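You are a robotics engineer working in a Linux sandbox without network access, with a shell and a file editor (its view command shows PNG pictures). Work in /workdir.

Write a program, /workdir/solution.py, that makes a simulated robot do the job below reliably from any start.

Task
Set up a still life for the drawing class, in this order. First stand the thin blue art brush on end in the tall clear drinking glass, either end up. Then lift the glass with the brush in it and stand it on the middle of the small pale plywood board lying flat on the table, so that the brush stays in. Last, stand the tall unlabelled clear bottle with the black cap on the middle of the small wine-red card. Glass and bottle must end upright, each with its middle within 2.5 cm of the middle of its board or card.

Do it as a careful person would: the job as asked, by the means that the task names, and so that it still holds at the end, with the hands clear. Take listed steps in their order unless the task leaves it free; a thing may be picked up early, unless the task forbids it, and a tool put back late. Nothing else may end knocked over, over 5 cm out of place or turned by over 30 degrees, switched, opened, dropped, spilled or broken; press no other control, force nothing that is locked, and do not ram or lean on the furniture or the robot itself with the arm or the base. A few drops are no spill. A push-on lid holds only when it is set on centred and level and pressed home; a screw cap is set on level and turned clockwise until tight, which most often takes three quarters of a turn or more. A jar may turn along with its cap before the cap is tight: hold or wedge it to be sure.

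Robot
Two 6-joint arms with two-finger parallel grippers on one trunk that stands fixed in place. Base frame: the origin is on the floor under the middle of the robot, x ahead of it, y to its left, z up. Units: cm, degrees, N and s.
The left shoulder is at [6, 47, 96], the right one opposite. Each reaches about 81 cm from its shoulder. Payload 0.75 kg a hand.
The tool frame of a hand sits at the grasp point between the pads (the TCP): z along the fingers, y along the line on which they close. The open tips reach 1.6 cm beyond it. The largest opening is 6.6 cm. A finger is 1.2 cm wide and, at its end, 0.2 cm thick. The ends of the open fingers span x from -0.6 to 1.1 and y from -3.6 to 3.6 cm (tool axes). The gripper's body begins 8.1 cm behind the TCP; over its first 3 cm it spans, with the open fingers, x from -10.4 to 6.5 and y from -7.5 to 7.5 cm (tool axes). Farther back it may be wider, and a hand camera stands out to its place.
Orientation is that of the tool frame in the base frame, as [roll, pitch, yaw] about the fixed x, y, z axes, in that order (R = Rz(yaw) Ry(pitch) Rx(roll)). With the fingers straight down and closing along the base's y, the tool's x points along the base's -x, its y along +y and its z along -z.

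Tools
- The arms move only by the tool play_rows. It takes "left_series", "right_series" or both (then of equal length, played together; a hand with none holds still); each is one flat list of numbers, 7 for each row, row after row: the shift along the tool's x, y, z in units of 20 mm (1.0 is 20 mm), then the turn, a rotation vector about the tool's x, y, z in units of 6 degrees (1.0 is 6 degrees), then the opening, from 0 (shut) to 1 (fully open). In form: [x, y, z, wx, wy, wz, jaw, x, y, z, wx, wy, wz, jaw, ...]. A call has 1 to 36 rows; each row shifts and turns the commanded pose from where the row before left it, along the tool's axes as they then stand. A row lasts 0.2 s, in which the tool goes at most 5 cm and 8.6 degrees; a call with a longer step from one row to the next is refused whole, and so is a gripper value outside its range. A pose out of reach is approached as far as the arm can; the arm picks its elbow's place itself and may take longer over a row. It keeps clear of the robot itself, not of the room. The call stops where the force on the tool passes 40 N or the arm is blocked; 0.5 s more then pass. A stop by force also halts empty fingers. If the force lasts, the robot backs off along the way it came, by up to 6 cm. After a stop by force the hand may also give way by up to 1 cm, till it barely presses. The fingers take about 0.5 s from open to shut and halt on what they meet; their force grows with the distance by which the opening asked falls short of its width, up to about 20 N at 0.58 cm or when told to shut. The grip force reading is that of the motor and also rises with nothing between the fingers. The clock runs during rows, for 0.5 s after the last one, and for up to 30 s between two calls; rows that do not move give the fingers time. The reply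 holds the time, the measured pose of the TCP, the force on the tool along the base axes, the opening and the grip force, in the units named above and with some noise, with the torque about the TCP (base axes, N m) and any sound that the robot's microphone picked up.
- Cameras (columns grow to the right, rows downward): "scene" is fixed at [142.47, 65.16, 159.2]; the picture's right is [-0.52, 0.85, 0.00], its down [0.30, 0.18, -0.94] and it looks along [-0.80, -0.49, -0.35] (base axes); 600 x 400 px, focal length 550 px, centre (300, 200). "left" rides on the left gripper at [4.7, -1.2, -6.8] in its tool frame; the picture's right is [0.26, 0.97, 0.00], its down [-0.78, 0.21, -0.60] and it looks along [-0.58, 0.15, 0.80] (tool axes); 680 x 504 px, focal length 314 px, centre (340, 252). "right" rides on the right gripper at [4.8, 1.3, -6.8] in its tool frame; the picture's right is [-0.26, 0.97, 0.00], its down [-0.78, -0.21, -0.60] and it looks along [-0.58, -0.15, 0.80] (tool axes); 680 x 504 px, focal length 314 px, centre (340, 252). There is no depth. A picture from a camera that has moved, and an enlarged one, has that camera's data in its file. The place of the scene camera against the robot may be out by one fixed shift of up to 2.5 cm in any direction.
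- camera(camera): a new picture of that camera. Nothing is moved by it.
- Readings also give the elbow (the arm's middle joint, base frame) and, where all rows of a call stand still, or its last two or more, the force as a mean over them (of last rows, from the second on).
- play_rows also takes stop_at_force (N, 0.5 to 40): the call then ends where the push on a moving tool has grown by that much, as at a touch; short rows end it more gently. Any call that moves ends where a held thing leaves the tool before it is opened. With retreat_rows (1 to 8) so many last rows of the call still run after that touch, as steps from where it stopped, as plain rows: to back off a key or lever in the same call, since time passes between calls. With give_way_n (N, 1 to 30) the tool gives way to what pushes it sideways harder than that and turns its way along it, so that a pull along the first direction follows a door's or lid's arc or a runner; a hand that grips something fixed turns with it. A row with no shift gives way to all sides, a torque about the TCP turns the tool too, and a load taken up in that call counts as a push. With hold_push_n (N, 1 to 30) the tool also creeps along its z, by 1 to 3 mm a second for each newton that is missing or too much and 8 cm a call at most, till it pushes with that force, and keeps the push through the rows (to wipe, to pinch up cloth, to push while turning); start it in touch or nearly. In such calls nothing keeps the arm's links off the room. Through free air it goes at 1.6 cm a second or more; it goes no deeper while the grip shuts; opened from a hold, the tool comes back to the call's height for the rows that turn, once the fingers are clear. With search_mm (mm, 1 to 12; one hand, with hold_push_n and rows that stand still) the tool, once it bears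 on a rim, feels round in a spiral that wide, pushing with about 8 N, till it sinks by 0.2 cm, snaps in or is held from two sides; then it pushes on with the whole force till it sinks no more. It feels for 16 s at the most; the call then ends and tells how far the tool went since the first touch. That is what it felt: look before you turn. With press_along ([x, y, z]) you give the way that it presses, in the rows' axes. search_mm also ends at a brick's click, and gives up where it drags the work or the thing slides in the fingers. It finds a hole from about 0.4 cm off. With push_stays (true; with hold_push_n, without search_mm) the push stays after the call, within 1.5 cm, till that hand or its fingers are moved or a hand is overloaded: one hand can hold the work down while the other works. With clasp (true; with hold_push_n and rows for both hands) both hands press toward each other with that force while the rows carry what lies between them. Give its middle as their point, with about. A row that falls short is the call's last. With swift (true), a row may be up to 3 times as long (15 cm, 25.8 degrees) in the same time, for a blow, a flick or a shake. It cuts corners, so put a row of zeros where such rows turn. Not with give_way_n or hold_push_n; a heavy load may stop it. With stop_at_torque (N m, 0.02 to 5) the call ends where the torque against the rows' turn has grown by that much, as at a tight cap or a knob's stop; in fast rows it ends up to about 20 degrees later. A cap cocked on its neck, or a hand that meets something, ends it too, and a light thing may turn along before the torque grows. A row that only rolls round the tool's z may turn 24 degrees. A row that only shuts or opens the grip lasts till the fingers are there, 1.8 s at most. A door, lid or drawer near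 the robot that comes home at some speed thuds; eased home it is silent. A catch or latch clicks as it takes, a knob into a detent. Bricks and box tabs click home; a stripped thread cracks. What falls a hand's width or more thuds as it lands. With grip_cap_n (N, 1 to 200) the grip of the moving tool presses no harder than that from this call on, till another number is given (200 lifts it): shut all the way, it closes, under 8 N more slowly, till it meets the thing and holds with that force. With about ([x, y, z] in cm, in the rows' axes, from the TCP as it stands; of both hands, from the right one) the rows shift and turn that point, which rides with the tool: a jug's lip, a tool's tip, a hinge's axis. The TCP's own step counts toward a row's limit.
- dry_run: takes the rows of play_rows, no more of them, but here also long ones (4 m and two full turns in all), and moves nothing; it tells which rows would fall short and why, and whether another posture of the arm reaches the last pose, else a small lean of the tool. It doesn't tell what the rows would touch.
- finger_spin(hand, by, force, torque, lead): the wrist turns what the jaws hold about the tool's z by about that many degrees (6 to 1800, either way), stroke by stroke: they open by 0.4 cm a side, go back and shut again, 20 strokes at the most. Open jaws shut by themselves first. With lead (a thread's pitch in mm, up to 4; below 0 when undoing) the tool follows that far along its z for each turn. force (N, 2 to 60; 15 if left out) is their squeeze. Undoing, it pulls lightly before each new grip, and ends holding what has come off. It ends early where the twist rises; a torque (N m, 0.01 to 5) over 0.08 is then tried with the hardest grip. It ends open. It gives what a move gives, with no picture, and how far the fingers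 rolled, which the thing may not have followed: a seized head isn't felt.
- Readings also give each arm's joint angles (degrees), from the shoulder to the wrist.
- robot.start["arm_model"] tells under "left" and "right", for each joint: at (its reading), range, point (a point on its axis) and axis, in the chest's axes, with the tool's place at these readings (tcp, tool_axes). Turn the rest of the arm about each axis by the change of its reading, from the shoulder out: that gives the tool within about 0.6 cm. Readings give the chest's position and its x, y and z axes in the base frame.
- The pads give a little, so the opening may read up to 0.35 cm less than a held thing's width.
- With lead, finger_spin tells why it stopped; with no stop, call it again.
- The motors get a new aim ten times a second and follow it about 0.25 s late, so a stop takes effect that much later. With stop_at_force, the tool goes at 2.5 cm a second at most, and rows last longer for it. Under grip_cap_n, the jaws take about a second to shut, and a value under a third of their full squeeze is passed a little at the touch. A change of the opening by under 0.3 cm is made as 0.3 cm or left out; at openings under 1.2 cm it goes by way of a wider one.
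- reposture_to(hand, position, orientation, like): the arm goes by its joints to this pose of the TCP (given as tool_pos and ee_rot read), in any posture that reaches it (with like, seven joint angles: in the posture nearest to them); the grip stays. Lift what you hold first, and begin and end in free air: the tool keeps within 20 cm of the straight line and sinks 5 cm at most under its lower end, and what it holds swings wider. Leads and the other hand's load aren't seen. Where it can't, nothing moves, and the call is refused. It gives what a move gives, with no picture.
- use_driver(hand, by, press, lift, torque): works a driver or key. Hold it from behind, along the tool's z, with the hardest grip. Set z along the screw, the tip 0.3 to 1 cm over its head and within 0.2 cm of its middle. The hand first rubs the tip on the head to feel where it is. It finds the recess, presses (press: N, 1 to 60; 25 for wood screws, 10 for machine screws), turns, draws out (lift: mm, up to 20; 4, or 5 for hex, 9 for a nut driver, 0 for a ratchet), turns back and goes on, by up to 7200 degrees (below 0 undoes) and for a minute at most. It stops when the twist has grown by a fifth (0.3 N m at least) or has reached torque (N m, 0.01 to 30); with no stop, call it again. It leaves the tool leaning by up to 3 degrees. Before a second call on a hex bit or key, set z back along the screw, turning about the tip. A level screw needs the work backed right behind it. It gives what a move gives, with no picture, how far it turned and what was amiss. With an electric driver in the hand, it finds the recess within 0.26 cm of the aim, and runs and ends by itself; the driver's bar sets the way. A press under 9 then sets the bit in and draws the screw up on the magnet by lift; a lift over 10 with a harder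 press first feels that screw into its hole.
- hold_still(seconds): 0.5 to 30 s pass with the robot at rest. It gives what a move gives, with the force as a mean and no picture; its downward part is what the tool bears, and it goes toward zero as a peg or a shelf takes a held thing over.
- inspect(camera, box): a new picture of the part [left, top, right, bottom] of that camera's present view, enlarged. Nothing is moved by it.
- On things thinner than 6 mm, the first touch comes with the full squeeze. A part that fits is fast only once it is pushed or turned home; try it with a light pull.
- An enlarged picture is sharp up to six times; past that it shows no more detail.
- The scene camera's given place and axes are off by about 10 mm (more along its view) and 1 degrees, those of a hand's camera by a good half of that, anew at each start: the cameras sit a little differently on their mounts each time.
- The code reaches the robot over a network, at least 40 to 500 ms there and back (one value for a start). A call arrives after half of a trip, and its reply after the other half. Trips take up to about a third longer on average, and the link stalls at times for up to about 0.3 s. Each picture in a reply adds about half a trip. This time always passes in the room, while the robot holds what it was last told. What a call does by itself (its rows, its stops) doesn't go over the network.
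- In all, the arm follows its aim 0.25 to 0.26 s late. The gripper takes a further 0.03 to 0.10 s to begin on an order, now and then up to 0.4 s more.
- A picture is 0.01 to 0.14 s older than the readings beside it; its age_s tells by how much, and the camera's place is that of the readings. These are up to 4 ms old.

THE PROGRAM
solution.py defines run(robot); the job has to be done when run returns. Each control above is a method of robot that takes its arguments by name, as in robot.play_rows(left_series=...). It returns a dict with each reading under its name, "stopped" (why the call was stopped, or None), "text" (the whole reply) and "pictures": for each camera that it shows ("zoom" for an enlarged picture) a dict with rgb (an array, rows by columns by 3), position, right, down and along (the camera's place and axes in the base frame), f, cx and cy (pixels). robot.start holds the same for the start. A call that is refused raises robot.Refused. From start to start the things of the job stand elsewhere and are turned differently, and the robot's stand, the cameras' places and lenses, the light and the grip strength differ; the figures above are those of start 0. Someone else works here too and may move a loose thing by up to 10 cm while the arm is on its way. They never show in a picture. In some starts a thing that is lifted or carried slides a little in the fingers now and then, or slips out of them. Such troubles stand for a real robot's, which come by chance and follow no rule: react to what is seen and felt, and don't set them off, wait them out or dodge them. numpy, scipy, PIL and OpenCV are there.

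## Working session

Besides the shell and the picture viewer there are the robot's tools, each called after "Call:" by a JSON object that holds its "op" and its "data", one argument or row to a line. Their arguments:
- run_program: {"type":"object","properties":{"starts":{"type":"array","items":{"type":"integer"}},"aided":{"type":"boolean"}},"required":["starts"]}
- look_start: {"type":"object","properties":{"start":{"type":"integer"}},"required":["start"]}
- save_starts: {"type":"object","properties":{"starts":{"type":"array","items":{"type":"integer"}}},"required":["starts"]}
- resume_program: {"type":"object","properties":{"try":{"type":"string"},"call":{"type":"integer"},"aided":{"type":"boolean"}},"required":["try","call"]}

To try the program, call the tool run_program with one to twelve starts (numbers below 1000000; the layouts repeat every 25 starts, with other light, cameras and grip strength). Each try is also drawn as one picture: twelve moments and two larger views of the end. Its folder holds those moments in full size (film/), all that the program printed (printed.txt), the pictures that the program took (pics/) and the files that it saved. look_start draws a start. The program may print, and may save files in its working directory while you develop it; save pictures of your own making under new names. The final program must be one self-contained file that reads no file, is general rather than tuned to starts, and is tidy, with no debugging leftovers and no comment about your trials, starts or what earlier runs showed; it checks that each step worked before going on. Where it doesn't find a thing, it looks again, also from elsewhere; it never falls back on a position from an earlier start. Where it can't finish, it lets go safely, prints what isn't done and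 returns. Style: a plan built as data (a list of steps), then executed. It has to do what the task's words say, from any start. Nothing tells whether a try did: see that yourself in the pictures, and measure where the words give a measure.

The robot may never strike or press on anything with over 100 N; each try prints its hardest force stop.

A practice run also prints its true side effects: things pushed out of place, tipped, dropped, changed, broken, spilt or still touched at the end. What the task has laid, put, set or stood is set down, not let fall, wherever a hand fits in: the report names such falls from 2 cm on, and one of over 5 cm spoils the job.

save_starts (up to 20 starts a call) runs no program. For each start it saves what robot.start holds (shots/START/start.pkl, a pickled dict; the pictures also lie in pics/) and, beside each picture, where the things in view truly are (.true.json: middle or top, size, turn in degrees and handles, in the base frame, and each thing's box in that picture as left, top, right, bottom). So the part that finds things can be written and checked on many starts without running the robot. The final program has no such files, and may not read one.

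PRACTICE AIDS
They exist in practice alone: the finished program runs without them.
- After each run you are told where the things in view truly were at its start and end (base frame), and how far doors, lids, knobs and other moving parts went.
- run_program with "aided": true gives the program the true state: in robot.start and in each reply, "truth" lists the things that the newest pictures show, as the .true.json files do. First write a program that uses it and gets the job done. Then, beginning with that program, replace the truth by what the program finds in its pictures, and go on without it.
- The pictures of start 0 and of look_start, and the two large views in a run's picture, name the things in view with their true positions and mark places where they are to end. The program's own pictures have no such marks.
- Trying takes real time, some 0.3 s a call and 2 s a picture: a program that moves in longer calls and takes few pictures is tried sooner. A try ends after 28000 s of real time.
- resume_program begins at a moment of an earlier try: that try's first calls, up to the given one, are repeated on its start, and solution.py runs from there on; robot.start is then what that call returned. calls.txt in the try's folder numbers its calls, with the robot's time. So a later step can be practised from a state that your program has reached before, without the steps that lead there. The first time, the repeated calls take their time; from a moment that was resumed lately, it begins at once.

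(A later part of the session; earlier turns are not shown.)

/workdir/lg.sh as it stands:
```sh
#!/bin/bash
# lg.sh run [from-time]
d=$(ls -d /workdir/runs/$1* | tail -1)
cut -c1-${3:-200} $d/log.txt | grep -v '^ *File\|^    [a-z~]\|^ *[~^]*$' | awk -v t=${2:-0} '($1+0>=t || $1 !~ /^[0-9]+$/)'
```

```bash
cd /workdir && ./lg.sh 023_start55 0 190 | grep -v "touch" | awk '$1<330' | sed -n '45,150p'
```

```text
  117 right jaw 6.6 -> 6.6 [ 50.4  -18.67 110.94] brush[ 53.5  -9.2 102.5] glass[ 52.7 -10.8  97.5]
  117 CHECK stand the brush in the glass
  119     r to [ 48.99 -28.04 117.79] off [ 0.01 -0.14  0.17]   
  119   v12 glass near 0.72 [ 53.07 -11.98 104.76] lean [0.2 0.5] place [ 53.1 -11.8 105. ]  true [ 52.7 -10.8  97.5]
  126     r to [ 36.27 -20.39 115.43] off [-0.15  0.05  0.11]   
  126   v13 glass near 0.56 [ 52.52 -10.55 106.18] lean [-2.4 -0.9] place [ 51.9 -10.8 105. ]  true [ 52.7 -10.8  97.5]
  126   v13 glass wide 0.57 [ 52.48 -10.58 106.2 ] lean [-2.4 -0.9] place [ 51.9 -10.8 105.1] NO true [ 52.7 -10.8  97.5]
  126   v[13, 12] brush 0.84 ends [[53.4, -12.1, 91.1], [54.4, -7.9, 113.2]] true [ 53.5  -9.2 102.5]
  126   -> True
  126 DO stand the glass on the board
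  136     l to [ 30.01  46.99 115.7 ] off [0.02 0.06 0.25]   
  136 move glass [36.39 11.04 91.8 ] ('right', 9, 27)
  143     r to [ 39.2  -13.76 110.5 ] off [ 0.02 -0.11 -0.28]   
  143   v14 glass near 0.66 [ 51.04  -9.46 104.96] lean [-0.7  0.5] place [ 50.9  -9.4 104.8]  true [ 52.7 -10.8  97.5]
  146     r to [ 42.57 -10.74 105.84] off [ 0.19 -0.09  0.03]   brush[ 53.5  -9.2 102.5] glass[ 52.7 -10.8  97.5]
  146   v15 glass near 0.66 [ 51.28  -9.5  104.61] lean [0.3 1.6] place [ 51.3  -9.3 104.8]  true [ 52.7 -10.8  97.5]
  149     r to [ 47.16 -10.35 102.91] off [ 0.04 -0.    0.01]   brush[ 53.5  -9.2 102.5] glass[ 52.7 -10.8  97.5]
  149   v16 glass near 0.66 [ 51.42  -9.66 104.51] lean [0.8 1.7] place [ 51.5  -9.5 104.7]  true [ 52.7 -10.8  97.5]
  151     r to [ 47.3  -10.59 102.83] off [-0.04  0.01 -0.45]   brush[ 53.5  -9.2 102.5] glass[ 52.7 -10.8  97.5]
  151   v17 glass near 0.65 [ 51.5   -9.67 104.4 ] lean [1.2 1.9] place [ 51.6  -9.5 104.7]  true [ 52.7 -10.8  97.5]
  154     r to [ 51.04 -10.05 100.95] off [ 0.11 -0.04  0.29]   brush[ 53.5  -9.2 102.5] glass[ 52.7 -10.8  97.5]
  156 right jaw 0 -> 6.15 [ 51.17 -10.01 101.29] brush[ 54.1 -10.3 102.1] glass[ 52.7 -10.9  97.5]
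  156   v18 glass near 0.67 [ 51.54  -9.88 104.49] lean [0.6 1.8] place [ 51.6  -9.8 104.6]  true [ 52.7 -10.9  97.5]
  159     r to [ 51.16 -10.02 104.88] off [ 0.04  0.   -1.22]  w6.2 f31.9 brush[ 53.6 -10.2 102.1] glass[ 52.5 -11.1  97.6]
  160     r to [ 51.16 -10.02 104.88] off [ 0.07  0.09 -0.34]  w6.2 f31.8 brush[ 53.5 -10.  103. ] glass[ 52.7 -10.9  98.4]
  162     r to [ 51.16 -10.02 104.88] off [ 0.04 -0.18 -0.07]  w6.2 f31.7 brush[ 53.3 -10.1 103.3] glass[ 52.7 -11.2  98.7]
  162   v19 glass near 0.52 [ 51.13 -10.38 106.09] lean [-0.9  1.1] place [ 51.1 -10.3 106. ]  true [ 52.7 -11.2  98.7]
  162 TROUBLE the glass has slid in the fingers
  164 right jaw 0 -> 6.2 [ 51.2  -10.22 104.81] brush[ 53.3 -10.1 103.3] glass[ 52.7 -11.2  98.7]
  174 right jaw 6.6 -> 6.6 [ 51.16 -10.38 103.68] brush[ 53.3  -9.9 102.1] glass[ 52.8 -11.1  97.5]
  177     r to [ 47.2  -11.16 102.36] off [-0.18  0.    0.75]   brush[ 53.3  -9.9 102.1] glass[ 52.8 -11.   97.5]
  177   v20 glass near 0.57 [ 51.45  -9.94 104.44] lean [0.9 1.6] place [ 51.5  -9.8 104.7]  true [ 52.8 -11.   97.5]
  181     r to [ 42.81 -12.14 108.06] off [-0.16 -0.08  0.4 ]   brush[ 53.3  -9.9 102.1] glass[ 52.8 -11.   97.5]
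  183     r to [ 38.84 -13.08 109.32] off [0.01 0.07 0.17]   
  185     r to [ 33.67 -14.18 112.29] off [-0.16 -0.08  0.08]   
  188     r to [ 33.51 -14.26 124.37] off [-0.32 -0.    0.25]   
  188 CHECK stand the brush in the glass
  190     r to [ 34.5  -15.82 117.09] off [ 0.16 -0.1   0.07]   
  190   v21 glass near 0.70 [ 51.6   -9.43 105.61] lean [-1.   0.6] place [ 51.3  -9.2 105.3]  true [ 52.8 -11.   97.5]
  197     r to [ 48.09 -28.83 115.43] off [ 0.29 -0.15  0.28]   
  197   v22 glass near 0.76 [ 53.52 -11.15 105.37] lean [-1.6  0.2] place [ 53.1 -11.1 105.3]  true [ 52.8 -11.   97.5]
  197   v[22, 21] brush 0.73 ends [[50.9, -12.7, 91.2], [52.9, -5.5, 112.4]] true [ 53.3  -9.9 102.1]
  197   -> True
  197 CHECK stand the glass on the board
  197   -> False
  197 DO stand the glass on the board
  202     r to [ 30.04 -47.04 115.77] off [-0.29  0.01  0.13]   
  202 move glass [36.39 11.04 91.8 ] ('left', -31, -22)
  211     l to [ 39.4   -3.08 110.5 ] off [-0.03 -0.1  -0.32]   
  211   v23 glass near 0.73 [ 52.28 -10.62 105.28] lean [-1.8 -2.9] place [ 51.9 -11.2 105.4]  true [ 52.8 -11.   97.5]
  214     l to [ 44.8   -6.55 106.26] off [ 0.04  0.19 -0.5 ]   brush[ 53.3  -9.9 102.1] glass[ 52.8 -11.   97.5]
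  214   v24 glass near 0.80 [ 52.37 -10.83 105.16] lean [-1.7 -2.9] place [ 52.2 -11.2 105.3]  true [ 52.8 -11.   97.5]
  217     l to [ 48.79  -8.63 103.46] off [ 0.12  0.   -0.09]   brush[ 53.3  -9.9 102.1] glass[ 52.8 -11.   97.5]
  217   v25 glass near 0.78 [ 52.46 -10.97 105.08] lean [-1.7 -2.7] place [ 52.3 -11.2 105.2]  true [ 52.8 -11.   97.5]
  220     l to [ 52.11 -10.58 101.59] off [ 0.01 -0.02 -0.1 ]   brush[ 53.3  -9.9 102.1] glass[ 52.8 -11.   97.5]
  222 left jaw 0 -> 6.2 [ 52.12 -10.64 101.5 ] brush[ 53.3  -9.8 102.1] glass[ 52.9 -11.   97.5]
  222   v26 glass near 0.73 [ 52.48 -11.05 105.  ] lean [-1.7 -2.5] place [ 52.4 -11.2 105.1]  true [ 52.9 -11.   97.5]
  225     l to [ 52.12 -10.68 105.1 ] off [ 0.2  -0.   -1.52]  w6.2 f32.0 brush[ 53.6  -9.9 104.1] glass[ 53.  -10.9  99.5]
  227     l to [ 52.12 -10.68 105.1 ] off [ 0.08 -0.03 -1.09]  w6.2 f31.6 brush[ 53.5  -9.9 104.6] glass[ 52.9 -11.  100. ]
  228     l to [ 52.12 -10.68 105.1 ] off [ 0.08 -0.03 -0.29]  w6.2 f32.0 brush[ 53.5  -9.9 105.3] glass[ 53.  -11.1 100.8]
  230     l to [ 52.12 -10.68 105.1 ] off [0.01 0.03 0.04]  w6.2 f31.9 brush[ 53.4  -9.9 105.7] glass[ 52.9 -11.  101.1]
  230   v27 glass near 0.73 [ 52.47 -11.   108.65] lean [-1.6 -2.3] place [ 52.4 -11.1 108.7]  true [ 52.9 -11.  101.1]
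  234     l to [ 45.57  -1.61 105.09] off [-0.35 -0.23  0.56]  w6.2 f31.9 brush[ 46.5  -1.  106.2] glass[ 46.   -2.1 101.7]
  234   v28 glass near 0.67 [ 45.55  -2.2  109.18] lean [-1.9 -2.5] place [ 45.4  -2.3 109.2]  true [ 46.   -2.1 101.7]
  237     l to [ 45.19  -1.86 105.09] off [-0.09  0.04  0.56]  w6.2 f31.9 brush[ 46.3  -1.  106.2] glass[ 45.9  -2.2 101.7]
  238     l to [ 45.19  -1.86 105.09] off [-0.16  0.03  0.29]  w6.2 f32.0 brush[ 46.3  -1.  106. ] glass[ 45.8  -2.2 101.4]
  239     l to [ 45.19  -1.86 105.09] off [-0.03 -0.02  0.24]  w6.2 f32.1 brush[ 46.4  -1.  105.9] glass[ 46.   -2.2 101.4]
  239   v29 glass near 0.67 [ 45.5   -2.22 108.83] lean [-2.  -2.4] place [ 45.4  -2.4 108.8]  true [ 46.   -2.2 101.4]
  244     l to [ 36.39  11.04 105.08] off [0.1  0.05 0.22]  w6.2 f31.9 brush[ 37.7  12.1 105.9] glass[ 37.3  10.8 101.3]
  244   v30 glass near 0.73 [ 36.95  10.78 108.84] lean [-0.6 -2.7] place [ 36.9  10.6 109. ]  true [ 37.3  10.8 101.3]
  250     r to [ 43.69  -7.39 117.47] off [ 0.31  0.07 -0.55]   
  250   v31 board near 0.50 [36.88  2.93 92.85] lean [ 1.9 -0.4] place [37.9  2.7 92.5] NO true [59.3  2.6 90.9]
  250   v31 board wide 0.50 [37.79 30.37 91.87] lean [-0.1 -0.2] place [37.7 30.2 91.7] NO true [59.3  2.6 90.9]
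  259     r to [ 25.33  -3.68 119.09] off [-0.19  0.22 -0.36]   
  259   v32 board near 0.23 [30.3  17.09 89.68] lean [0.1 3.6] place [30.3 19.1 91.3] NO true [59.3  2.6 90.9]
  259   v32 board wide 0.55 [60.44  3.81 92.39] lean [-0.7 -0.2] place [60.   3.7 91.8] NO true [59.3  2.6 90.9]
  267     r to [ 44.46  -9.18 116.17] off [ 0.35 -0.24  0.4 ]   
  267   v33 board near 0.47 [37.41 11.67 93.34] lean [ 1.2 -1.9] place [38.  10.6 92.4] NO true [59.3  2.6 90.9]
  267   v33 board wide 0.49 [39.39 35.63 89.  ] lean [-0.7  2.8] place [39.  37.3 91.5] NO true [59.3  2.6 90.9]
  275     r to [ 24.93  -4.25 118.19] off [-0.18  0.05 -0.3 ]   
  275   v34 board near 0.26 [33.2  15.75 91.21] lean [0.3 0.9] place [33.4 16.3 91.7] NO true [59.3  2.6 90.9]
  275   v34 board wide 0.41 [61.41  4.76 90.99] lean [0.8 0.3] place [61.9  4.9 91.7] NO true [59.3  2.6 90.9]
  280     r to [  5.94   4.07 113.52] off [-0.05  0.06 -0.62]   
  280   v35 board near 0.34 [30.47 20.18 94.49] lean [-3.4 -1.4] place [29.1 19.6 92.2] NO true [59.3  2.6 90.9]
  280   v35 board wide 0.69 [59.47  5.08 93.04] lean [-1.2 -1.1] place [59.   4.6 91.8] NO true [59.3  2.6 90.9]
  280 TROUBLE can't see the glass over the board
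  284 left jaw 0 -> 6.2 [ 36.47  11.1  105.3 ] brush[ 37.6  12.1 105.9] glass[ 37.3  10.8 101.3]
  316 TROUBLE the left hand felt nothing under it
  317 left jaw 0 -> 6.2 [36.31 11.27 97.63] brush[37.5 12.2 98.2] glass[37.1 11.  93.7]
```

View /workdir/runs/023_start55/film.png

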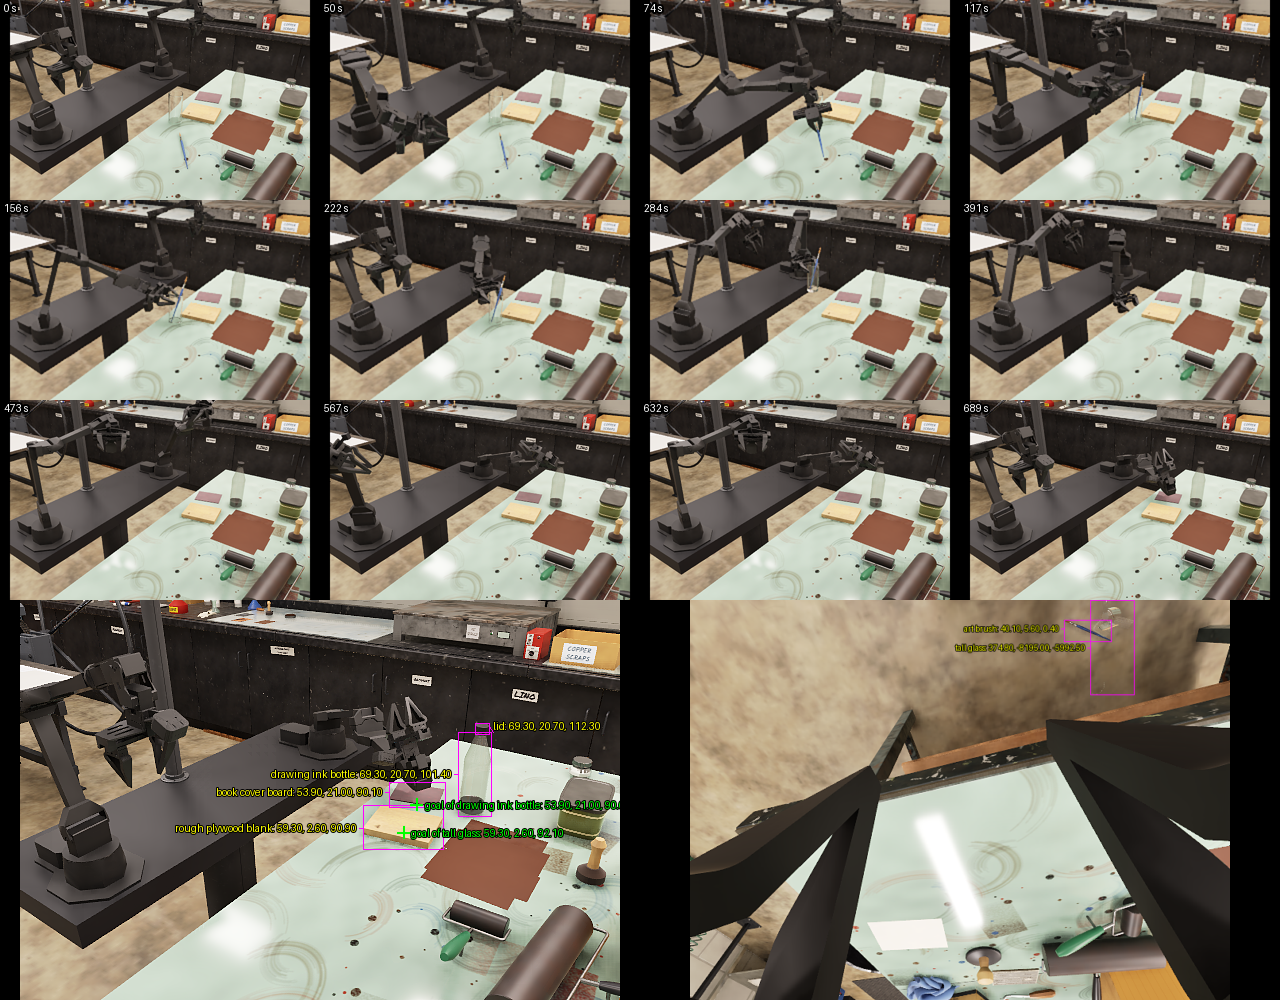

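```bash
cd /workdir && ./lg.sh 023_start55 0 190 | sed -n '1,32p'; cat sv.py
```

```text
    0 DO stand the brush in the glass
    6     r to [ 47.33 -52.15 125.85] off [ 0.31 -0.38 -0.34]   
    6   v0 board wide 0.72 [38.54  0.53 97.05] lean [ 0.1 -4.4] place [38.6 -2.3 92.7]  true [59.3  2.6 90.9]
    6   v0 card wide 0.55 [56.67 13.37 85.11] lean [2.3 3.7] place [58.4 16.2 90.2] NO true [53.9 21.  90.1]
    6   v0 glass wide 0.65 [ 53.87 -16.44 102.43] lean [-0.3  3.5] place [ 53.7 -14.8 104.9]  true [ 52.7 -10.8  97.5]
    6   v0 bottle wide 0.25 [ 41.81 -49.3  111.76] lean [-2.  -0.1] place [ 41.1 -49.3 111.9] NO true [ 69.3  20.7 101.4]
    6   v0 brush wide 0.78 [ 68.31 -35.09  90.35] lean [-0.1  0.3] place [ 68.2 -34.9  90.4]  true [ 66.3 -26.2  90.5]
   22     l to [ 52.96  50.13 125.96] off [ 0.36  0.39 -0.46]   
   22   v1 card wide 0.95 [55.52 20.6  88.54] lean [-0.9 -2.2] place [54.8 18.9 89.8]  true [53.9 21.  90.1]
   22   v1 bottle wide 0.59 [ 69.84  18.66 113.56] lean [-1.8  0.6] place [ 69.2  18.9 112.7]  true [ 69.3  20.7 101.4]
   30     r to [ 42.9  -20.82 105.84] off [-0.27 -0.01 -0.28]   
   30   v2 board near 0.69 [36.91 10.31 89.84] lean [-1.3  1.9] place [36.4 11.  91.1]  true [59.3  2.6 90.9]
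   34     l to [ 54.38  34.86 108.27] off [-0.07  0.   -0.55]   
   34   v3 card near 1.00 [54.36 20.85 89.8 ] lean [-1.6 -0.8] place [53.6 20.5 90.1]  true [53.9 21.  90.1]
   37     r to [ 48.54 -31.93 113.09] off [ 0.01  0.05 -0.06]   
   37   v4 glass near 0.83 [ 53.11 -11.87 104.41] lean [-0.3  1.1] place [ 53.  -11.6 104.9]  true [ 52.7 -10.8  97.5]
   40     l to [ 60.93  35.02 117.22] off [ 0.11  0.05 -0.16]   
   40   v5 bottle near 0.67 [ 69.38  20.6  112.31] lean [-3.1 -0.9] place [ 68.7  20.4 112.1]  true [ 69.3  20.7 101.4]
   44     r to [ 55.15 -47.95 105.39] off [ 0.01 -0.01  0.06]   
   44   v6 brush near 0.99 [ 68.19 -29.47  89.52] lean [0.3 1.5] place [ 68.3 -28.9  90.2]  true [ 66.3 -26.2  90.5]
   50     l to [ 30.01  46.99 115.7 ] off [-0.42 -0.12  0.31]   
   50 brush grip 2.0 ('right', BrushGrip(end=-1, length=16.0, tilt=5, roll=16)) glass [ 53.03 -11.57 105.  ]
   54     r to [ 58.58 -22.27 103.76] off [ 0.01  0.19 -0.18]   brush[ 66.3 -26.2  90.5]
   54   v7 brush near 1.00 [ 69.07 -28.49  90.63] lean [-0.3  0.3] place [ 69.  -28.4  90.5]  true [ 66.3 -26.2  90.5]
   58     r to [ 62.6  -23.48  96.97] off [ 0.09  0.03 -0.03]   brush[ 66.3 -26.2  90.5]
   58   v8 settle brush 0.89 [ 68.76 -28.46  90.67] yaw 129.5 lean [-0.2  0.4] true [ 66.3 -26.2  90.5]
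   60 right jaw 2.6 -> 2.6 [ 62.79 -23.47  96.93] brush[ 66.3 -26.2  90.5]
   61     r to [ 63.17 -23.1   93.85] off [-0.06  0.02 -0.36]   brush[ 66.3 -26.2  90.5]
   61   v9 settle brush 0.89 [ 68.63 -28.45  90.67] yaw 129.6 lean [-0.2  0.4] true [ 66.3 -26.2  90.5]
   63     r to [ 63.3  -23.13  93.19] off [ 0.01 -0.05  0.03]   brush[ 66.3 -26.2  90.5]
   64     r to [ 63.43 -23.03  92.61] off [-0.01 -0.05 -0.34] touch  brush[ 66.3 -26.2  90.5]
   65     r to [ 63.49 -22.98  92.32] off [ 0.01 -0.06 -0.04] touch  brush[ 66.3 -26.2  90.5]
# show views of a run with what was found: sv.py run k1 k2 ... [-z zoom] [-c cols]
from dev import *
a=sys.argv[1:]; z=1.0; cols=2; crop=False
if '-z' in a: i=a.index('-z'); z=float(a[i+1]); del a[i:i+2]
if '-c' in a: i=a.index('-c'); cols=int(a[i+1]); del a[i:i+2]
if '-a' in a: a.remove('-a'); crop=True
L,V=runlog(a[0]); ims=[]; labs=[]
for k in map(int,a[1:]):
    im=Image.fromarray(V[k][1]['rgb']); im=im.resize((int(im.width*z),int(im.height*z)),Image.BICUBIC); d=ImageDraw.Draw(im); lab=f'v{k}'
    for e in L:
        if e[0]=='search' and e[1]==k and e[7] is not None: pose,name,r=e[2],e[3],e[7]
        elif e[0]=='pick' and k in e[1]: pose,name,r=e[2][e[1].index(k)],e[3],e[4]
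        else: continue
        cam=Camera(V[k][1],pose); lab+=f' {name} {r[2]:.2f}'
        if crop:
            ims.append(around(V[k][1],cam,THINGS[name],Sighting(r[0],r[1],cam.eye,r[2]),int(300*z))); labs.append(f'v{k} {name} {r[2]:.2f}'); continue
        for st in THINGS[name].outline((cam.eye-r[0])@r[1]):
            for u in (cam.project(r[0]+st.points@r[1].T)+.5)*z: d.ellipse([u[0]-.8,u[1]-.8,u[0]+.8,u[1]+.8],fill=(255,0,0))
    if not crop: ims.append(im); labs.append(lab)
mont(ims,cols,'v/a.png',labs)
```

```bash
cd /workdir && ./lg.sh 023_start57 0 190 | grep -v "touch" | sed -n '1,100p'
```

```text
    0 DO stand the brush in the glass
    6     r to [ 47.31 -52.15 125.86] off [ 0.24 -0.46 -0.34]   
    6   v0 board wide 0.71 [48.91 -3.61 95.16] lean [-0.6 -3.2] place [48.5 -5.8 92.2]  true [51.  -4.9 90.9]
    6   v0 card wide 0.90 [43.06 23.08 88.43] lean [-0.4  1.2] place [42.8 24.  90.2]  true [46.8 20.9 90.1]
    6   v0 glass wide 0.80 [ 46.97 -20.77 105.38] lean [ 0.9 -0.1] place [ 47.4 -20.8 105.3]  true [ 48.7 -19.4  97.5]
    6   v0 bottle wide 0.18 [ 69.85 -42.8  112.5 ] lean [-0.5  0.7] place [ 69.7 -42.6 112.5] NO true [ 69.4  12.2 101.4]
    6   v0 brush wide 1.00 [ 56.66 -37.89  90.25] lean [0.2 0.2] place [ 56.8 -37.8  90.3]  true [ 60.5 -37.8  90.5]
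   22     l to [ 52.97  50.13 125.97] off [ 0.32  0.35 -0.36]   
   22   v1 bottle wide 0.64 [ 69.14  12.85 108.59] lean [ 1.2 -3.3] place [ 69.6  11.6 111.4]  true [ 69.4  12.2 101.4]
   30     r to [ 37.09  -6.71 112.11] off [-0.19  0.16 -0.61]   
   30   v2 board near 0.97 [49.57 -6.25 90.35] lean [ 4.8 -0.3] place [51.7 -6.4 92. ]  true [51.  -4.9 90.9]
   33     l to [ 42.92  37.84 109.21] off [-0.12 -0.08 -0.37]   
   33   v3 card near 1.00 [45.24 21.28 87.63] lean [ 0.5 -4.5] place [45.5 19.1 89.4]  true [46.8 20.9 90.1]
   36     r to [ 36.52 -17.47 118.76] off [-0.09  0.07 -0.05]   
   36   v4 glass near 0.75 [ 46.8  -20.26 104.33] lean [ 3.5 -0.3] place [ 47.9 -20.4 105.4]  true [ 48.7 -19.4  97.5]
   40     l to [ 63.18  27.56 117.93] off [-0.03 -0.13 -0.15]   
   40   v5 bottle near 0.74 [ 68.68  11.74 110.31] lean [-0.5 -2.9] place [ 68.6  11.1 111.3]  true [ 69.4  12.2 101.4]
   43     r to [ 51.82 -29.27 111.66] off [ 0.28 -0.08  0.28]   glass[ 48.7 -19.4  97.5]
   43   v6 brush near 1.00 [ 55.78 -37.35  89.11] lean [ 2.2 -1.6] place [ 56.8 -38.1  89.8]  true [ 60.5 -37.8  90.5]
   49     l to [ 30.    47.06 115.79] off [-0.3   0.06  0.17]   
   49 brush grip 2.0 ('right', BrushGrip(end=1, length=16.6, tilt=15, roll=0)) glass [ 47.92 -20.35 105.  ]
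   52     r to [ 48.62 -36.93 103.49] off [-0.22  0.01  0.05]   
   52   v7 brush near 0.79 [ 55.2  -37.2   90.33] lean [ 0.3 -0.1] place [ 55.3 -37.2  90.4]  true [ 60.5 -37.8  90.5]
   55     r to [ 51.33 -36.6   96.77] off [-0.06 -0.28 -0.08]   brush[ 60.5 -37.8  90.5]
   55   v8 settle brush 0.73 [ 55.31 -37.54  90.52] yaw -9.4 lean [0.1 0.1] true [ 60.5 -37.8  90.5]
   56 right jaw 2.6 -> 2.6 [ 51.27 -36.94  96.63] brush[ 60.5 -37.8  90.5]
   58     r to [ 52.29 -37.03  93.77] off [-0.02 -0.11  0.11]   brush[ 60.5 -37.8  90.5]
   58   v9 settle brush 0.65 [ 55.29 -37.64  90.52] yaw -9.6 lean [0.1 0.2] true [ 60.5 -37.8  90.5]
   59     r to [ 52.83 -37.22  93.15] off [-0.03 -0.04  0.02]   brush[ 60.5 -37.8  90.5]
   69 right jaw 1.5 -> 1.5 [ 52.92 -36.91  91.45] brush[ 60.5 -37.8  90.5]
   70 right jaw 0 -> 0.34 [ 52.9  -36.7   91.45] brush[ 60.6 -37.   90.5]
   73     r to [ 51.25 -36.5   97.21] off [-0.09  0.33 -0.19]  w0.34 f32.5 brush[ 58.9 -36.6  96.1]
   80     r to [ 48.4  -19.35 124.16] off [0.03 0.03 0.15]  w0.34 f32.9 brush[ 49.2 -18.5 116.2] glass[ 47.9 -18.6  97.8]
   82     r to [ 48.4  -19.35 124.16] off [-0.01 -0.08 -0.03]  w0.34 f33.3 brush[ 49.1 -18.5 115.9] glass[ 47.7 -18.7  97.9]
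   87     l to [ 46.92   2.61 125.39] off [ 0.07 -0.36 -0.41]   
   87   v10 glass near 0.76 [ 46.66 -16.97 103.93] lean [-8.6 -0.8] place [ 42.8 -17.3 104.6]  true [ 47.7 -18.7  97.9]
   90     r to [ 43.15 -16.29 124.16] off [-0.22  0.11  0.  ]  w0.34 f33.1 brush[ 43.5 -15.1 115.9] glass[ 39.4 -13.2  93.9]
   91 SOUND call 39 .79, -45.4, 126.31] right joints allow a turn about the tool's z of: [50.0, -290.0] chest position: [0.01, 0.01, 96.0] chest axes: [[1.0, 0.0, 0.0], [0.0, 1.0, 0.0], [0.0
   91     r to [ 43.15 -16.29 124.16] off [ 0.13 -0.1   0.21]  w0.34 f33.1 brush[ 43.9 -15.3 116.1]
   92     l to [ 46.6    5.19 125.51] off [ 0.17 -0.01 -0.11]   
   92   v11 glass near 0.17 [ 36.21 -23.34 105.8 ] lean [0.  1.1] place [ 36.2 -22.9 105.1] NO true [  6.6 -27.5   5.9]
   92   v11 glass wide 0.30 [ 38.76 -59.87 106.21] lean [-0.2  1. ] place [ 38.7 -59.5 105. ] NO true [  6.6 -27.5   5.9]
  108     l to [ 27.92   0.1  125.51] off [-0.19 -0.18 -0.87]   
  108   v12 glass near 0.27 [ 37.06 -20.32 105.21] lean [-2.1 -0.7] place [ 36.2 -20.6 105. ] NO true [  6.6 -27.5   5.9]
  108   v12 glass wide 0.29 [ 72.72 -53.28 107.03] lean [-0.8  1.2] place [ 72.4 -52.8 105.1] NO true [  6.6 -27.5   5.9]
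  112     l to [ 18.98  -8.83 121.3 ] off [ 0.26 -0.18 -0.34]   
  112   v13 glass near 0.09 [ 49.63 -14.51 105.71] lean [-0.7  1. ] place [ 49.4 -14.2 105.1] NO true [  6.6 -27.5   5.9]
  112   v13 glass wide 0.25 [ 66.81 -56.86 106.88] lean [-0.8  1.2] place [ 66.6 -56.5 105.1] NO true [  6.6 -27.5   5.9]
  127     l to [ 47.66  10.99 129.64] off [-0.09  0.13  0.76]   
  127   v14 glass near 0.15 [ 40.35  -9.96 104.61] lean [ 0.5 -0.8] place [ 40.6 -10.4 104.9] NO true [  6.6 -27.5   5.9]
  127   v14 glass wide 0.37 [ 35.78 -43.31 106.08] lean [-1.2  1.3] place [ 35.1 -42.7 105. ] NO true [  6.6 -27.5   5.9]
  142     l to [ 29.86  -2.23 129.25] off [-0.18 -0.06 -1.2 ]   
  142   v15 glass near 0.19 [ 39.18 -19.6  105.01] lean [0.5 0.3] place [ 39.4 -19.4 105. ] NO true [  6.6 -27.5   5.9]
  142   v15 glass wide 0.40 [ 70.49 -46.18 105.75] lean [0.2 1. ] place [ 70.6 -45.7 105.1] NO true [  6.6 -27.5   5.9]
  142 TROUBLE can't see the brush over the glass
  146 right jaw 0 -> 0.34 [ 43.29 -16.41 124.39] brush[ 43.8 -15.3 116.2]
  153     r to [ 50.97 -36.46  98.17] off [-0.43 -0.24 -0.23]  w0.34 f32.7 brush[ 58.3 -37.2  97.1]
  155     r to [ 52.35 -36.63  93.37] off [ 0.12 -0.09 -0.02]  w0.34 f33.0 brush[ 60.2 -37.1  92.6]
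  165 right jaw 2.6 -> 2.52 [ 52.46 -37.03  91.45] brush[ 60.3 -36.5  90.5]
  167     r to [ 51.31 -36.85  95.28] off [-0.08  0.27 -0.25]   brush[ 60.3 -36.5  90.5]
  169     r to [ 49.89 -36.38 100.88] off [-0.06  0.12 -0.01]   brush[ 60.3 -36.5  90.5]
  172     r to [ 49.83 -36.26 112.87] off [-0.01  0.12  0.14]   brush[ 60.3 -36.5  90.5]
  174 right jaw 6.6 -> 6.6 [ 49.78 -36.13 113.  ] brush[ 60.3 -36.5  90.5]
  174 CHECK stand the brush in the glass
  177     r to [ 28.68 -25.39 118.51] off [-0.24 -0.04  0.16]   
  177   v16 glass near 0.13 [ 45.84 -13.42 105.98] lean [-1.3 -0.3] place [ 45.4 -13.5 105.4] NO true [  6.6 -27.6   5.9]
  177   v16 glass wide 0.21 [ 75.29  32.79 106.81] lean [-0.4 -1.3] place [ 75.2  32.4 105.1] NO true [  6.6 -27.6   5.9]
  185     r to [ 45.34 -35.03 117.09] off [ 0.18 -0.49 -0.01]   
  185   v17 glass near 0.20 [ 37.3  -24.99 106.77] lean [ 2.2 -2.1] place [ 38.  -25.6 105.9] NO true [  6.6 -27.6   5.9]
  185   v17 glass wide 0.29 [ 66.82 -22.67 105.64] lean [-0.7 -0.9] place [ 66.6 -22.9 105.1] NO true [  6.6 -27.6   5.9]
  199     r to [ 23.27 -16.72 114.6 ] off [-0.16  0.16 -0.32]   
  199   v18 glass near 0.19 [ 47.31 -19.66 107.66] lean [-4.  -2.1] place [ 46.4 -20.1 105.7] NO true [  6.6 -27.6   5.9]
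  199   v18 glass wide 0.20 [ 80.43  20.99 106.95] lean [-1.3 -0.8] place [ 80.1  20.8 105. ] NO true [  6.6 -27.6   5.9]
  208     r to [ 32.1  -35.5  111.94] off [-0.09  0.03  0.62]   
  208   v19 glass near 0.08 [ 47.96 -11.39 104.53] lean [1.2 0.1] place [ 48.2 -11.4 105. ] NO true [  6.6 -27.6   5.9]
  208   v19 glass wide 0.18 [ 74.19  39.39 104.79] lean [0.  0.2] place [ 74.2  39.4 105.1] NO true [  6.6 -27.6   5.9]
  217     r to [ 45.17 -34.14 117.79] off [ 0.24 -0.29 -0.15]   
  217   v20 glass near 0.17 [ 38.37 -12.46 105.45] lean [ 1.6 -0.4] place [ 38.9 -12.6 105. ] NO true [  6.6 -27.6   5.9]
  217   v20 glass wide 0.25 [ 37.4    3.52 106.33] lean [ 1.5 -1.3] place [ 37.9   3.1 105.1] NO true [  6.6 -27.6   5.9]
  217   -> False
  217 DO stand the brush in the glass
  223     r to [ 41.63 -62.7  130.11] off [-0.14 -0.45 -0.1 ]   
  223   v21 brush wide 1.00 [ 55.87 -33.32  90.73] lean [-0.3 -0.2] place [ 55.6 -33.5  90.5]  true [ 60.3 -36.5  90.5]
  230     r to [ 46.22 -28.18 109.98] off [-0.12  0.28 -0.02]   
  230   v22 brush near 0.59 [ 55.49 -35.64  90.43] lean [ 0. -0.] place [ 55.5 -35.7  90.4]  true [ 60.3 -36.5  90.5]
  239     l to [ 30.    47.06 115.79] off [-0.2  -0.24  0.38]   
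  239 brush grip 2.0 ('right', BrushGrip(end=1, length=16.6, tilt=15, roll=0)) glass [ 42.79 -17.34 105.  ]
  242     r to [ 47.27 -34.96 103.49] off [ 0.07 -0.    0.09]   
  242   v23 brush near 1.00 [ 56.23 -36.35  89.37] lean [ 2.4 -0.4] place [ 57.  -36.5  90. ]  true [ 60.3 -36.5  90.5]
  245     r to [ 52.35 -35.85  95.81] off [ 0.03 -0.08  0.05]   
  245   v24 settle brush 0.38 [ 56.09 -36.81  89.32] yaw -7.8 lean [ 2.5 -0.2] true [ 65.5 -37.3  90.5]
  247 right jaw 2.6 -> 2.6 [ 52.48 -35.92  95.81] 
  248     r to [ 53.06 -36.39  92.57] off [-0.13 -0.07 -0.01]   
  248   v25 settle brush 0.22 [ 56.06 -37.03  89.34] yaw -8.4 lean [ 2.5 -0.1] true [ 66.4 -37.4  90.5]
  248 TROUBLE the brush isn't where it was
  250     r to [ 51.9  -36.3   96.41] off [-0.04  0.29 -0.19]   
  252     r to [ 50.67 -35.85 102.1 ] off [-0.07  0.16  0.04]   
  256     r to [ 50.6  -35.69 114.14] off [0.01 0.08 0.07]   
  257 right jaw 6.6 -> 6.6 [ 50.59 -35.59 114.2 ] 
  257 CHECK stand the brush in the glass
```

```bash
cd /workdir && ./lg.sh 023_start58 0 190 | grep -v "touch" | sed -n '18,135p' | cut -c1-170
```

```text
   48     r to [ 52.24 -38.05 110.74] off [-0.17 -0.28  0.29]   
   48   v6 brush near 1.00 [ 63.93 -38.01  90.08] lean [0.5 0.3] place [ 64.2 -37.9  90.3]  true [ 64.8 -34.1  90.5]
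   55     l to [ 30.02  47.03 115.74] off [-0.27  0.05  0.39]   
   55 brush grip 2.0 ('right', BrushGrip(end=1, length=16.6, tilt=15, roll=-8)) glass [ 53.76 -26.74 105.  ]
   58     r to [ 59.74 -45.11 103.36] off [ 0.1  -0.09  0.07]   
   58   v7 brush near 1.00 [ 63.9  -37.41  90.16] lean [0.3 0.6] place [ 64.  -37.2  90.3]  true [ 64.8 -34.1  90.5]
   62     r to [ 61.78 -40.82  96.54] off [-0.07 -0.08 -0.23]   brush[ 64.8 -34.1  90.5]
   62   v8 settle brush 0.98 [ 63.86 -36.95  90.24] yaw 71.5 lean [0.3 0.4] true [ 64.8 -34.1  90.5]
   64 right jaw 2.6 -> 2.61 [ 61.69 -40.89  96.1 ] brush[ 64.8 -34.1  90.5]
   66     r to [ 62.46 -39.71  93.46] off [-0.05  0.03 -0.01]   brush[ 64.8 -34.1  90.5]
   66   v9 settle brush 0.80 [ 63.8  -36.87  90.29] yaw 71.7 lean [0.3 0.3] true [ 64.8 -34.1  90.5]
   68     r to [ 62.67 -39.12  92.89] off [0.07 0.01 0.08]   brush[ 64.8 -34.1  90.5]
   75 right jaw 1.5 -> 1.52 [ 62.77 -38.88  91.72] brush[ 64.8 -34.1  90.5]
   77 right jaw 0 -> 0.43 [ 62.82 -38.86  91.66] brush[ 64.8 -34.1  90.5]
   79     r to [ 61.55 -40.11  97.39] off [ 0.21 -0.28 -0.64]  w0.43 f28.9 brush[ 63.7 -35.5  95.5]
   82 STOP call 31 stopped in row 5 (right hand): the held thing left the tool; the commanded pose is now the measured one | clock: 81.8 left_tool_pos: [29.71, 47.11, 116
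   82 TROUBLE the right arm was stopped: stopped in row 5 (right hand): the held thing left the tool; the commanded pose is now the measured one
   84 right jaw 6.6 -> 6.55 [ 61.03 -38.67  99.74] brush[ 64.  -34.   90.5]
   86     r to [ 60.03 -39.73 103.46] off [ 0.06 -0.13 -0.52]   brush[ 64.  -34.   90.5]
   88     r to [ 58.92 -41.1  108.69] off [ 0.08  0.08 -0.1 ]   brush[ 64.  -34.   90.5]
   91     r to [ 59.   -41.02 112.59] off [0.1  0.02 0.38]   brush[ 64.  -34.   90.5]
   91 CHECK stand the brush in the glass
   93     r to [ 46.87 -40.71 119.41] off [-0.33 -0.02 -0.22]   
   93   v10 glass near 0.69 [ 55.03 -27.93 104.43] lean [1.5 0.9] place [ 55.5 -27.6 105.1]  true [ 54.9 -26.7  97.5]
   97     r to [ 37.52 -27.83 118.51] off [-0.06 -0.13  0.19]   
   97   v11 glass near 0.78 [ 54.86 -27.81 105.66] lean [-0.6  1.7] place [ 54.7 -27.3 105.4]  true [ 54.9 -26.7  97.5]
   97   v[11, 10] brush 0.00 ends [[54.4, -25.3, 91.3], [55.7, -24.2, 113.8]] true [ 64.  -34.   90.5]
  102     r to [ 36.77 -14.23 111.92] off [-0.15 -0.01  0.08]   
  102   v12 glass near 0.52 [ 54.49 -26.54 106.47] lean [-2.7  0.4] place [ 54.1 -26.5 105.3]  true [ 54.9 -26.7  97.5]
  102   v12 glass wide 0.30 [ 60.99 -32.31 103.74] lean [ 0.4 -1.4] place [ 61.1 -32.6 104.5] NO true [ 54.9 -26.7  97.5]
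  102   v[12, 10] brush 0.00 ends [[48.8, -27.2, 112.9], [55.5, -25.3, 91.5]] true [ 64.  -34.   90.5]
  102   v[12, 11] brush 0.10 ends [[51.1, -28.5, 113.7], [53.2, -28.5, 91.3]] true [ 64.  -34.   90.5]
  102   -> False
  102 DO stand the brush in the glass
  110     r to [ 41.64 -62.69 130.13] off [0.39 0.09 0.13]   
  110   v13 brush wide 1.00 [ 61.88 -38.01  89.81] lean [0.5 0.8] place [ 62.3 -37.3  90.4]  true [ 64.  -34.   90.5]
  115     r to [ 58.08 -50.2  108.48] off [-0.29  0.04 -0.4 ]   
  115   v14 brush near 1.00 [ 62.11 -37.1   89.62] lean [0.7 1.7] place [ 62.4 -36.3  90.1]  true [ 64.  -34.   90.5]
  115 brush grip 2.0 ('right', BrushGrip(end=1, length=16.6, tilt=25, roll=0)) glass [ 53.76 -26.74 105.  ]
  123     r to [ 58.44 -45.99 102.28] off [-0.29 -0.14 -0.1 ]   
  123   v15 brush near 0.99 [ 62.67 -37.32  89.99] lean [0.5 0.9] place [ 62.8 -37.1  90.3]  true [ 64.  -34.   90.5]
  126     r to [ 60.71 -41.93  96.07] off [-0.1  -0.19 -0.19]   brush[ 64.  -34.   90.5]
  126   v16 settle brush 0.94 [ 62.71 -36.89  90.1 ] yaw 67.4 lean [0.4 0.8] true [ 64.  -34.   90.5]
  129 right jaw 2.6 -> 2.57 [ 60.64 -42.12  95.86] brush[ 64.  -34.   90.5]
  131     r to [ 61.32 -40.23  93.2 ] off [-0.21 -0.04  0.13]   brush[ 64.  -34.   90.5]
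  131   v17 settle brush 0.89 [ 62.69 -36.69  90.12] yaw 67.5 lean [0.5 0.7] true [ 64.  -34.   90.5]
  133     r to [ 61.66 -39.17  92.72] off [ 0.11 -0.12  0.05]   brush[ 64.  -34.   90.5]
  142 right jaw 1.5 -> 1.68 [ 61.72 -38.98  91.48] brush[ 64.  -34.   90.5]
  144 right jaw 0 -> 0.47 [ 61.8  -38.94  91.49] brush[ 64.1 -34.   90.5]
  146     r to [ 60.78 -41.33  96.9 ] off [ 0.11 -0.19 -0.6 ]  w0.47 f29.3 brush[ 63.2 -36.5  95.3]
  158     r to [ 54.55 -25.89 124.35] off [-0.28 -0.06  0.63]  w0.43 f29.0 brush[ 55.1 -25.3 119.6] glass[ 54.9 -26.7  97.5]
  159     r to [ 54.55 -25.89 124.35] off [-0.15 -0.03  0.1 ]  w0.43 f29.8 brush[ 55.2 -25.4 119. ] glass[ 54.9 -26.7  97.5]
  166     l to [ 48.39  -4.37 125.46] off [ 0.83 -0.48 -0.9 ]   
  166   v18 glass near 0.75 [ 53.99 -26.31 104.58] lean [ 0.5 -1.2] place [ 54.2 -26.8 105.2]  true [ 54.9 -26.7  97.5]
  180     l to [ 25.34 -12.4  124.29] off [ 0.34 -0.29 -0.8 ]   
  180   v19 glass near 0.39 [ 56.03 -26.89 105.85] lean [-0.3  1.6] place [ 55.9 -26.3 105.2] NO true [ 54.9 -26.7  97.5]
  180   v19 glass wide 0.39 [ 55.2  -26.39 106.39] lean [-1.5  0.7] place [ 54.6 -26.1 105.2] NO true [ 54.9 -26.7  97.5]
  197     l to [ 47.07   1.38 129.59] off [ 0.09 -0.16 -0.79]   
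  197   v20 glass near 0.69 [ 53.81 -25.9  104.55] lean [ 0.8 -0.8] place [ 54.2 -26.3 105.1]  true [ 54.9 -26.7  97.5]
  212     l to [ 24.82 -12.1  123.33] off [0.05 0.   0.09]   
  212   v21 glass near 0.41 [ 55.36 -26.17 106.2 ] lean [-1.4  0.4] place [ 54.8 -26.  105.2] NO true [ 54.9 -26.7  97.5]
  212   v21 glass wide 0.41 [ 55.23 -26.1  106.28] lean [-1.4  0.5] place [ 54.7 -25.9 105.2] NO true [ 54.9 -26.7  97.5]
  228     l to [ 48.25  -3.62 124.62] off [ 0.04 -0.01 -0.48]   
  228   v22 glass near 0.72 [ 54.17 -25.97 104.49] lean [ 0.7 -0.9] place [ 54.5 -26.4 105. ]  true [ 54.9 -26.7  97.5]
  228 TROUBLE can't see the brush over the glass
  231 right jaw 0 -> 0.43 [ 54.4  -25.9  124.45] brush[ 55.2 -25.4 119. ] glass[ 54.9 -26.7  97.5]
  243     r to [ 60.61 -41.73  97.8 ] off [ 0.02 -0.03 -0.04]  w0.43 f29.4 brush[ 62.9 -36.6  96.6]
  245     r to [ 61.46 -39.74  93.29] off [ 0.02  0.27 -0.17]  w0.43 f29.3 brush[ 63.8 -34.3  92. ]
  254 right jaw 2.6 -> 2.65 [ 61.27 -39.87  91.5 ] brush[ 63.7 -34.7  90.5]
  256     r to [ 60.58 -41.49  95.09] off [ 0.02 -0.13 -0.44]   brush[ 63.7 -34.7  90.5]
  259     r to [ 59.79 -43.52 100.28] off [-0.03 -0.05 -0.17]   brush[ 63.7 -34.7  90.5]
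  262     r to [ 59.76 -43.57 108.11] off [0.08 0.   0.51]   brush[ 63.7 -34.7  90.5]
  263 right jaw 6.6 -> 6.59 [ 59.82 -43.57 108.6 ] brush[ 63.7 -34.7  90.5]
  263 CHECK stand the brush in the glass
  266     r to [ 48.44 -44.95 115.42] off [-0.16  0.06 -0.06]   
  266   v23 glass near 0.73 [ 55.38 -27.18 103.74] lean [-0.4  1.6] place [ 55.3 -26.8 104.3]  true [ 54.9 -26.7  97.5]
  270     r to [ 36.87 -34.13 116.43] off [-0.49 -0.26  0.2 ]   
  270   v24 glass near 0.67 [ 54.67 -27.84 104.99] lean [-0.3  0.7] place [ 54.6 -27.7 105. ]  true [ 54.9 -26.7  97.5]
  270   v[24, 23] brush 0.00 ends [[54.4, -25.3, 91.2], [50.5, -30.5, 112.8]] true [ 63.7 -34.7  90.5]
  278     r to [ 31.11 -14.95 117.46] off [-0.09  0.42  0.08]   
  278   v25 glass near 0.61 [ 55.07 -25.47 107.07] lean [-3.1 -1.3] place [ 54.2 -25.8 105.8]  true [ 54.9 -26.7  97.5]
  278   v[25, 23] brush 0.00 ends [[56.5, -30.4, 113.1], [55.8, -26.8, 90.9]] true [ 63.7 -34.7  90.5]
  278   v[25, 24] brush 0.04 ends [[55.5, -30.6, 113.4], [55.9, -24.6, 91.7]] true [ 63.7 -34.7  90.5]
  278   -> False
  278 DO stand the brush in the glass
  291     r to [ 38.81 -66.84 125.29] off [ 0.11 -0.02 -0.19]   
  291   v26 brush wide 0.99 [ 60.49 -38.44  89.49] lean [0.6 1.2] place [ 60.9 -37.6  90.4]  true [ 63.7 -34.7  90.5]
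  296     r to [ 56.14 -52.21 106.03] off [-0.02 -0.06 -0.4 ]   
  296   v27 brush near 1.00 [ 61.19 -37.49  89.63] lean [0.6 1.6] place [ 61.4 -36.9  90.2]  true [ 63.7 -34.7  90.5]
  304     l to [ 30.02  47.03 115.74] off [-0.51 -0.36 -0.09]   
  304 brush grip 2.0 ('right', BrushGrip(end=1, length=16.6, tilt=25, roll=0)) glass [ 53.76 -26.74 105.  ]
  311     r to [ 57.54 -46.56 102.28] off [0.11 0.03 0.05]   
  311   v28 brush near 0.99 [ 62.32 -38.04  89.97] lean [0.5 0.9] place [ 62.4 -37.8  90.3]  true [ 63.7 -34.7  90.5]
  315     r to [ 60.31 -42.63  96.06] off [-0.28  0.11  0.13]   brush[ 63.7 -34.7  90.5]
  315   v29 settle brush 0.95 [ 62.36 -37.61  90.1 ] yaw 66.7 lean [0.4 0.8] true [ 63.7 -34.7  90.5]
  317 right jaw 2.6 -> 2.61 [ 60.08 -42.51  96.09] brush[ 63.7 -34.7  90.5]
  319     r to [ 60.93 -40.93  93.2 ] off [-0.06  0.   -0.09]   brush[ 63.7 -34.7  90.5]
  319   v30 settle brush 0.92 [ 62.37 -37.42  90.12] yaw 66.8 lean [0.4 0.7] true [ 63.7 -34.7  90.5]
  321     r to [ 61.31 -39.89  92.73] off [ 0.08 -0.09  0.21]   brush[ 63.7 -34.7  90.5]
  329 right jaw 1.5 -> 1.6 [ 61.32 -39.77  91.48] brush[ 63.7 -34.7  90.5]
  330 right jaw 0 -> 0.47 [ 61.35 -39.74  91.47] brush[ 63.8 -34.7  90.5]
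  333     r to [ 60.31 -42.16  96.86] off [ 0.1  -0.14 -0.6 ]  w0.47 f28.4 brush[ 62.8 -37.2  95.2]
  345     r to [ 54.55 -25.89 124.35] off [-0.17 -0.03  0.54]  w0.47 f29.2 brush[ 55.2 -25.3 119.5] glass[ 54.9 -26.7  97.5]
  346     r to [ 54.55 -25.89 124.35] off [-0.09 -0.08  0.06]  w0.47 f28.8 brush[ 55.3 -25.4 119. ] glass[ 54.9 -26.7  97.5]
  353     l to [ 48.39  -4.37 125.43] off [ 0.12 -0.2  -0.16]   
  353   v31 glass near 0.74 [ 53.91 -26.13 104.71] lean [ 0.6 -0.7] place [ 54.2 -26.4 105.1]  true [ 54.9 -26.7  97.5]
  368     l to [ 25.34 -12.4  124.26] off [ 0.16  0.03 -0.3 ]   
  368   v32 glass near 0.37 [ 55.19 -26.48 106.37] lean [-1.   1.9] place [ 54.8 -25.8 105.2] NO true [ 54.9 -26.7  97.5]
  368   v32 glass wide 0.37 [ 55.18 -26.46 106.38] lean [-1.   1.7] place [ 54.8 -25.8 105.2] NO true [ 54.9 -26.7  97.5]
  384     l to [ 47.07   1.38 129.56] off [ 0.28 -0.26 -0.43]   
  384   v33 glass near 0.68 [ 53.85 -26.03 104.45] lean [ 1.  -0.9] place [ 54.4 -26.5 105.1]  true [ 54.9 -26.7  97.5]
  399     l to [ 24.82 -12.1  123.3 ] off [-0.34 -0.07  0.16]   
  399   v34 glass near 0.41 [ 55.97 -26.41 105.77] lean [-0.9 -0. ] place [ 55.6 -26.4 105.2] NO true [ 54.9 -26.7  97.5]
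  399   v34 glass wide 0.40 [ 55.07 -26.   106.36] lean [-1.5  0.6] place [ 54.5 -25.8 105.2] NO true [ 54.9 -26.7  97.5]
  415     l to [ 48.25  -3.62 124.59] off [ 0.11 -0.08 -0.34]   
  415   v35 glass near 0.72 [ 54.18 -25.89 104.56] lean [ 1.  -0.9] place [ 54.6 -26.3 105.1]  true [ 54.9 -26.7  97.5]
  415 TROUBLE can't see the brush over the glass
  418 right jaw 0 -> 0.47 [ 54.46 -25.97 124.42] brush[ 55.3 -25.4 119. ] glass[ 54.9 -26.7  97.5]
```

```bash
cd /workdir && OMP_NUM_THREADS=1 python sv.py 023_start55 0 2 -c 2
```

```text
(no output)
```

View /workdir/v/a.png

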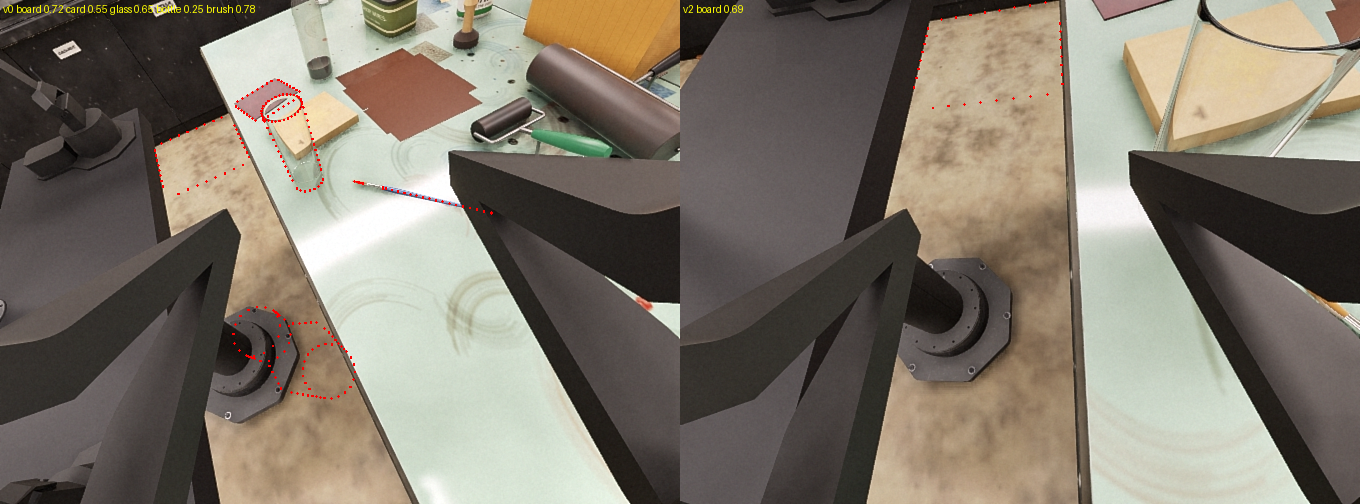

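```bash
cd /workdir && OMP_NUM_THREADS=1 python sv.py 023_start58 18 19 20 21 -c 2
```

```text
(no output)
```

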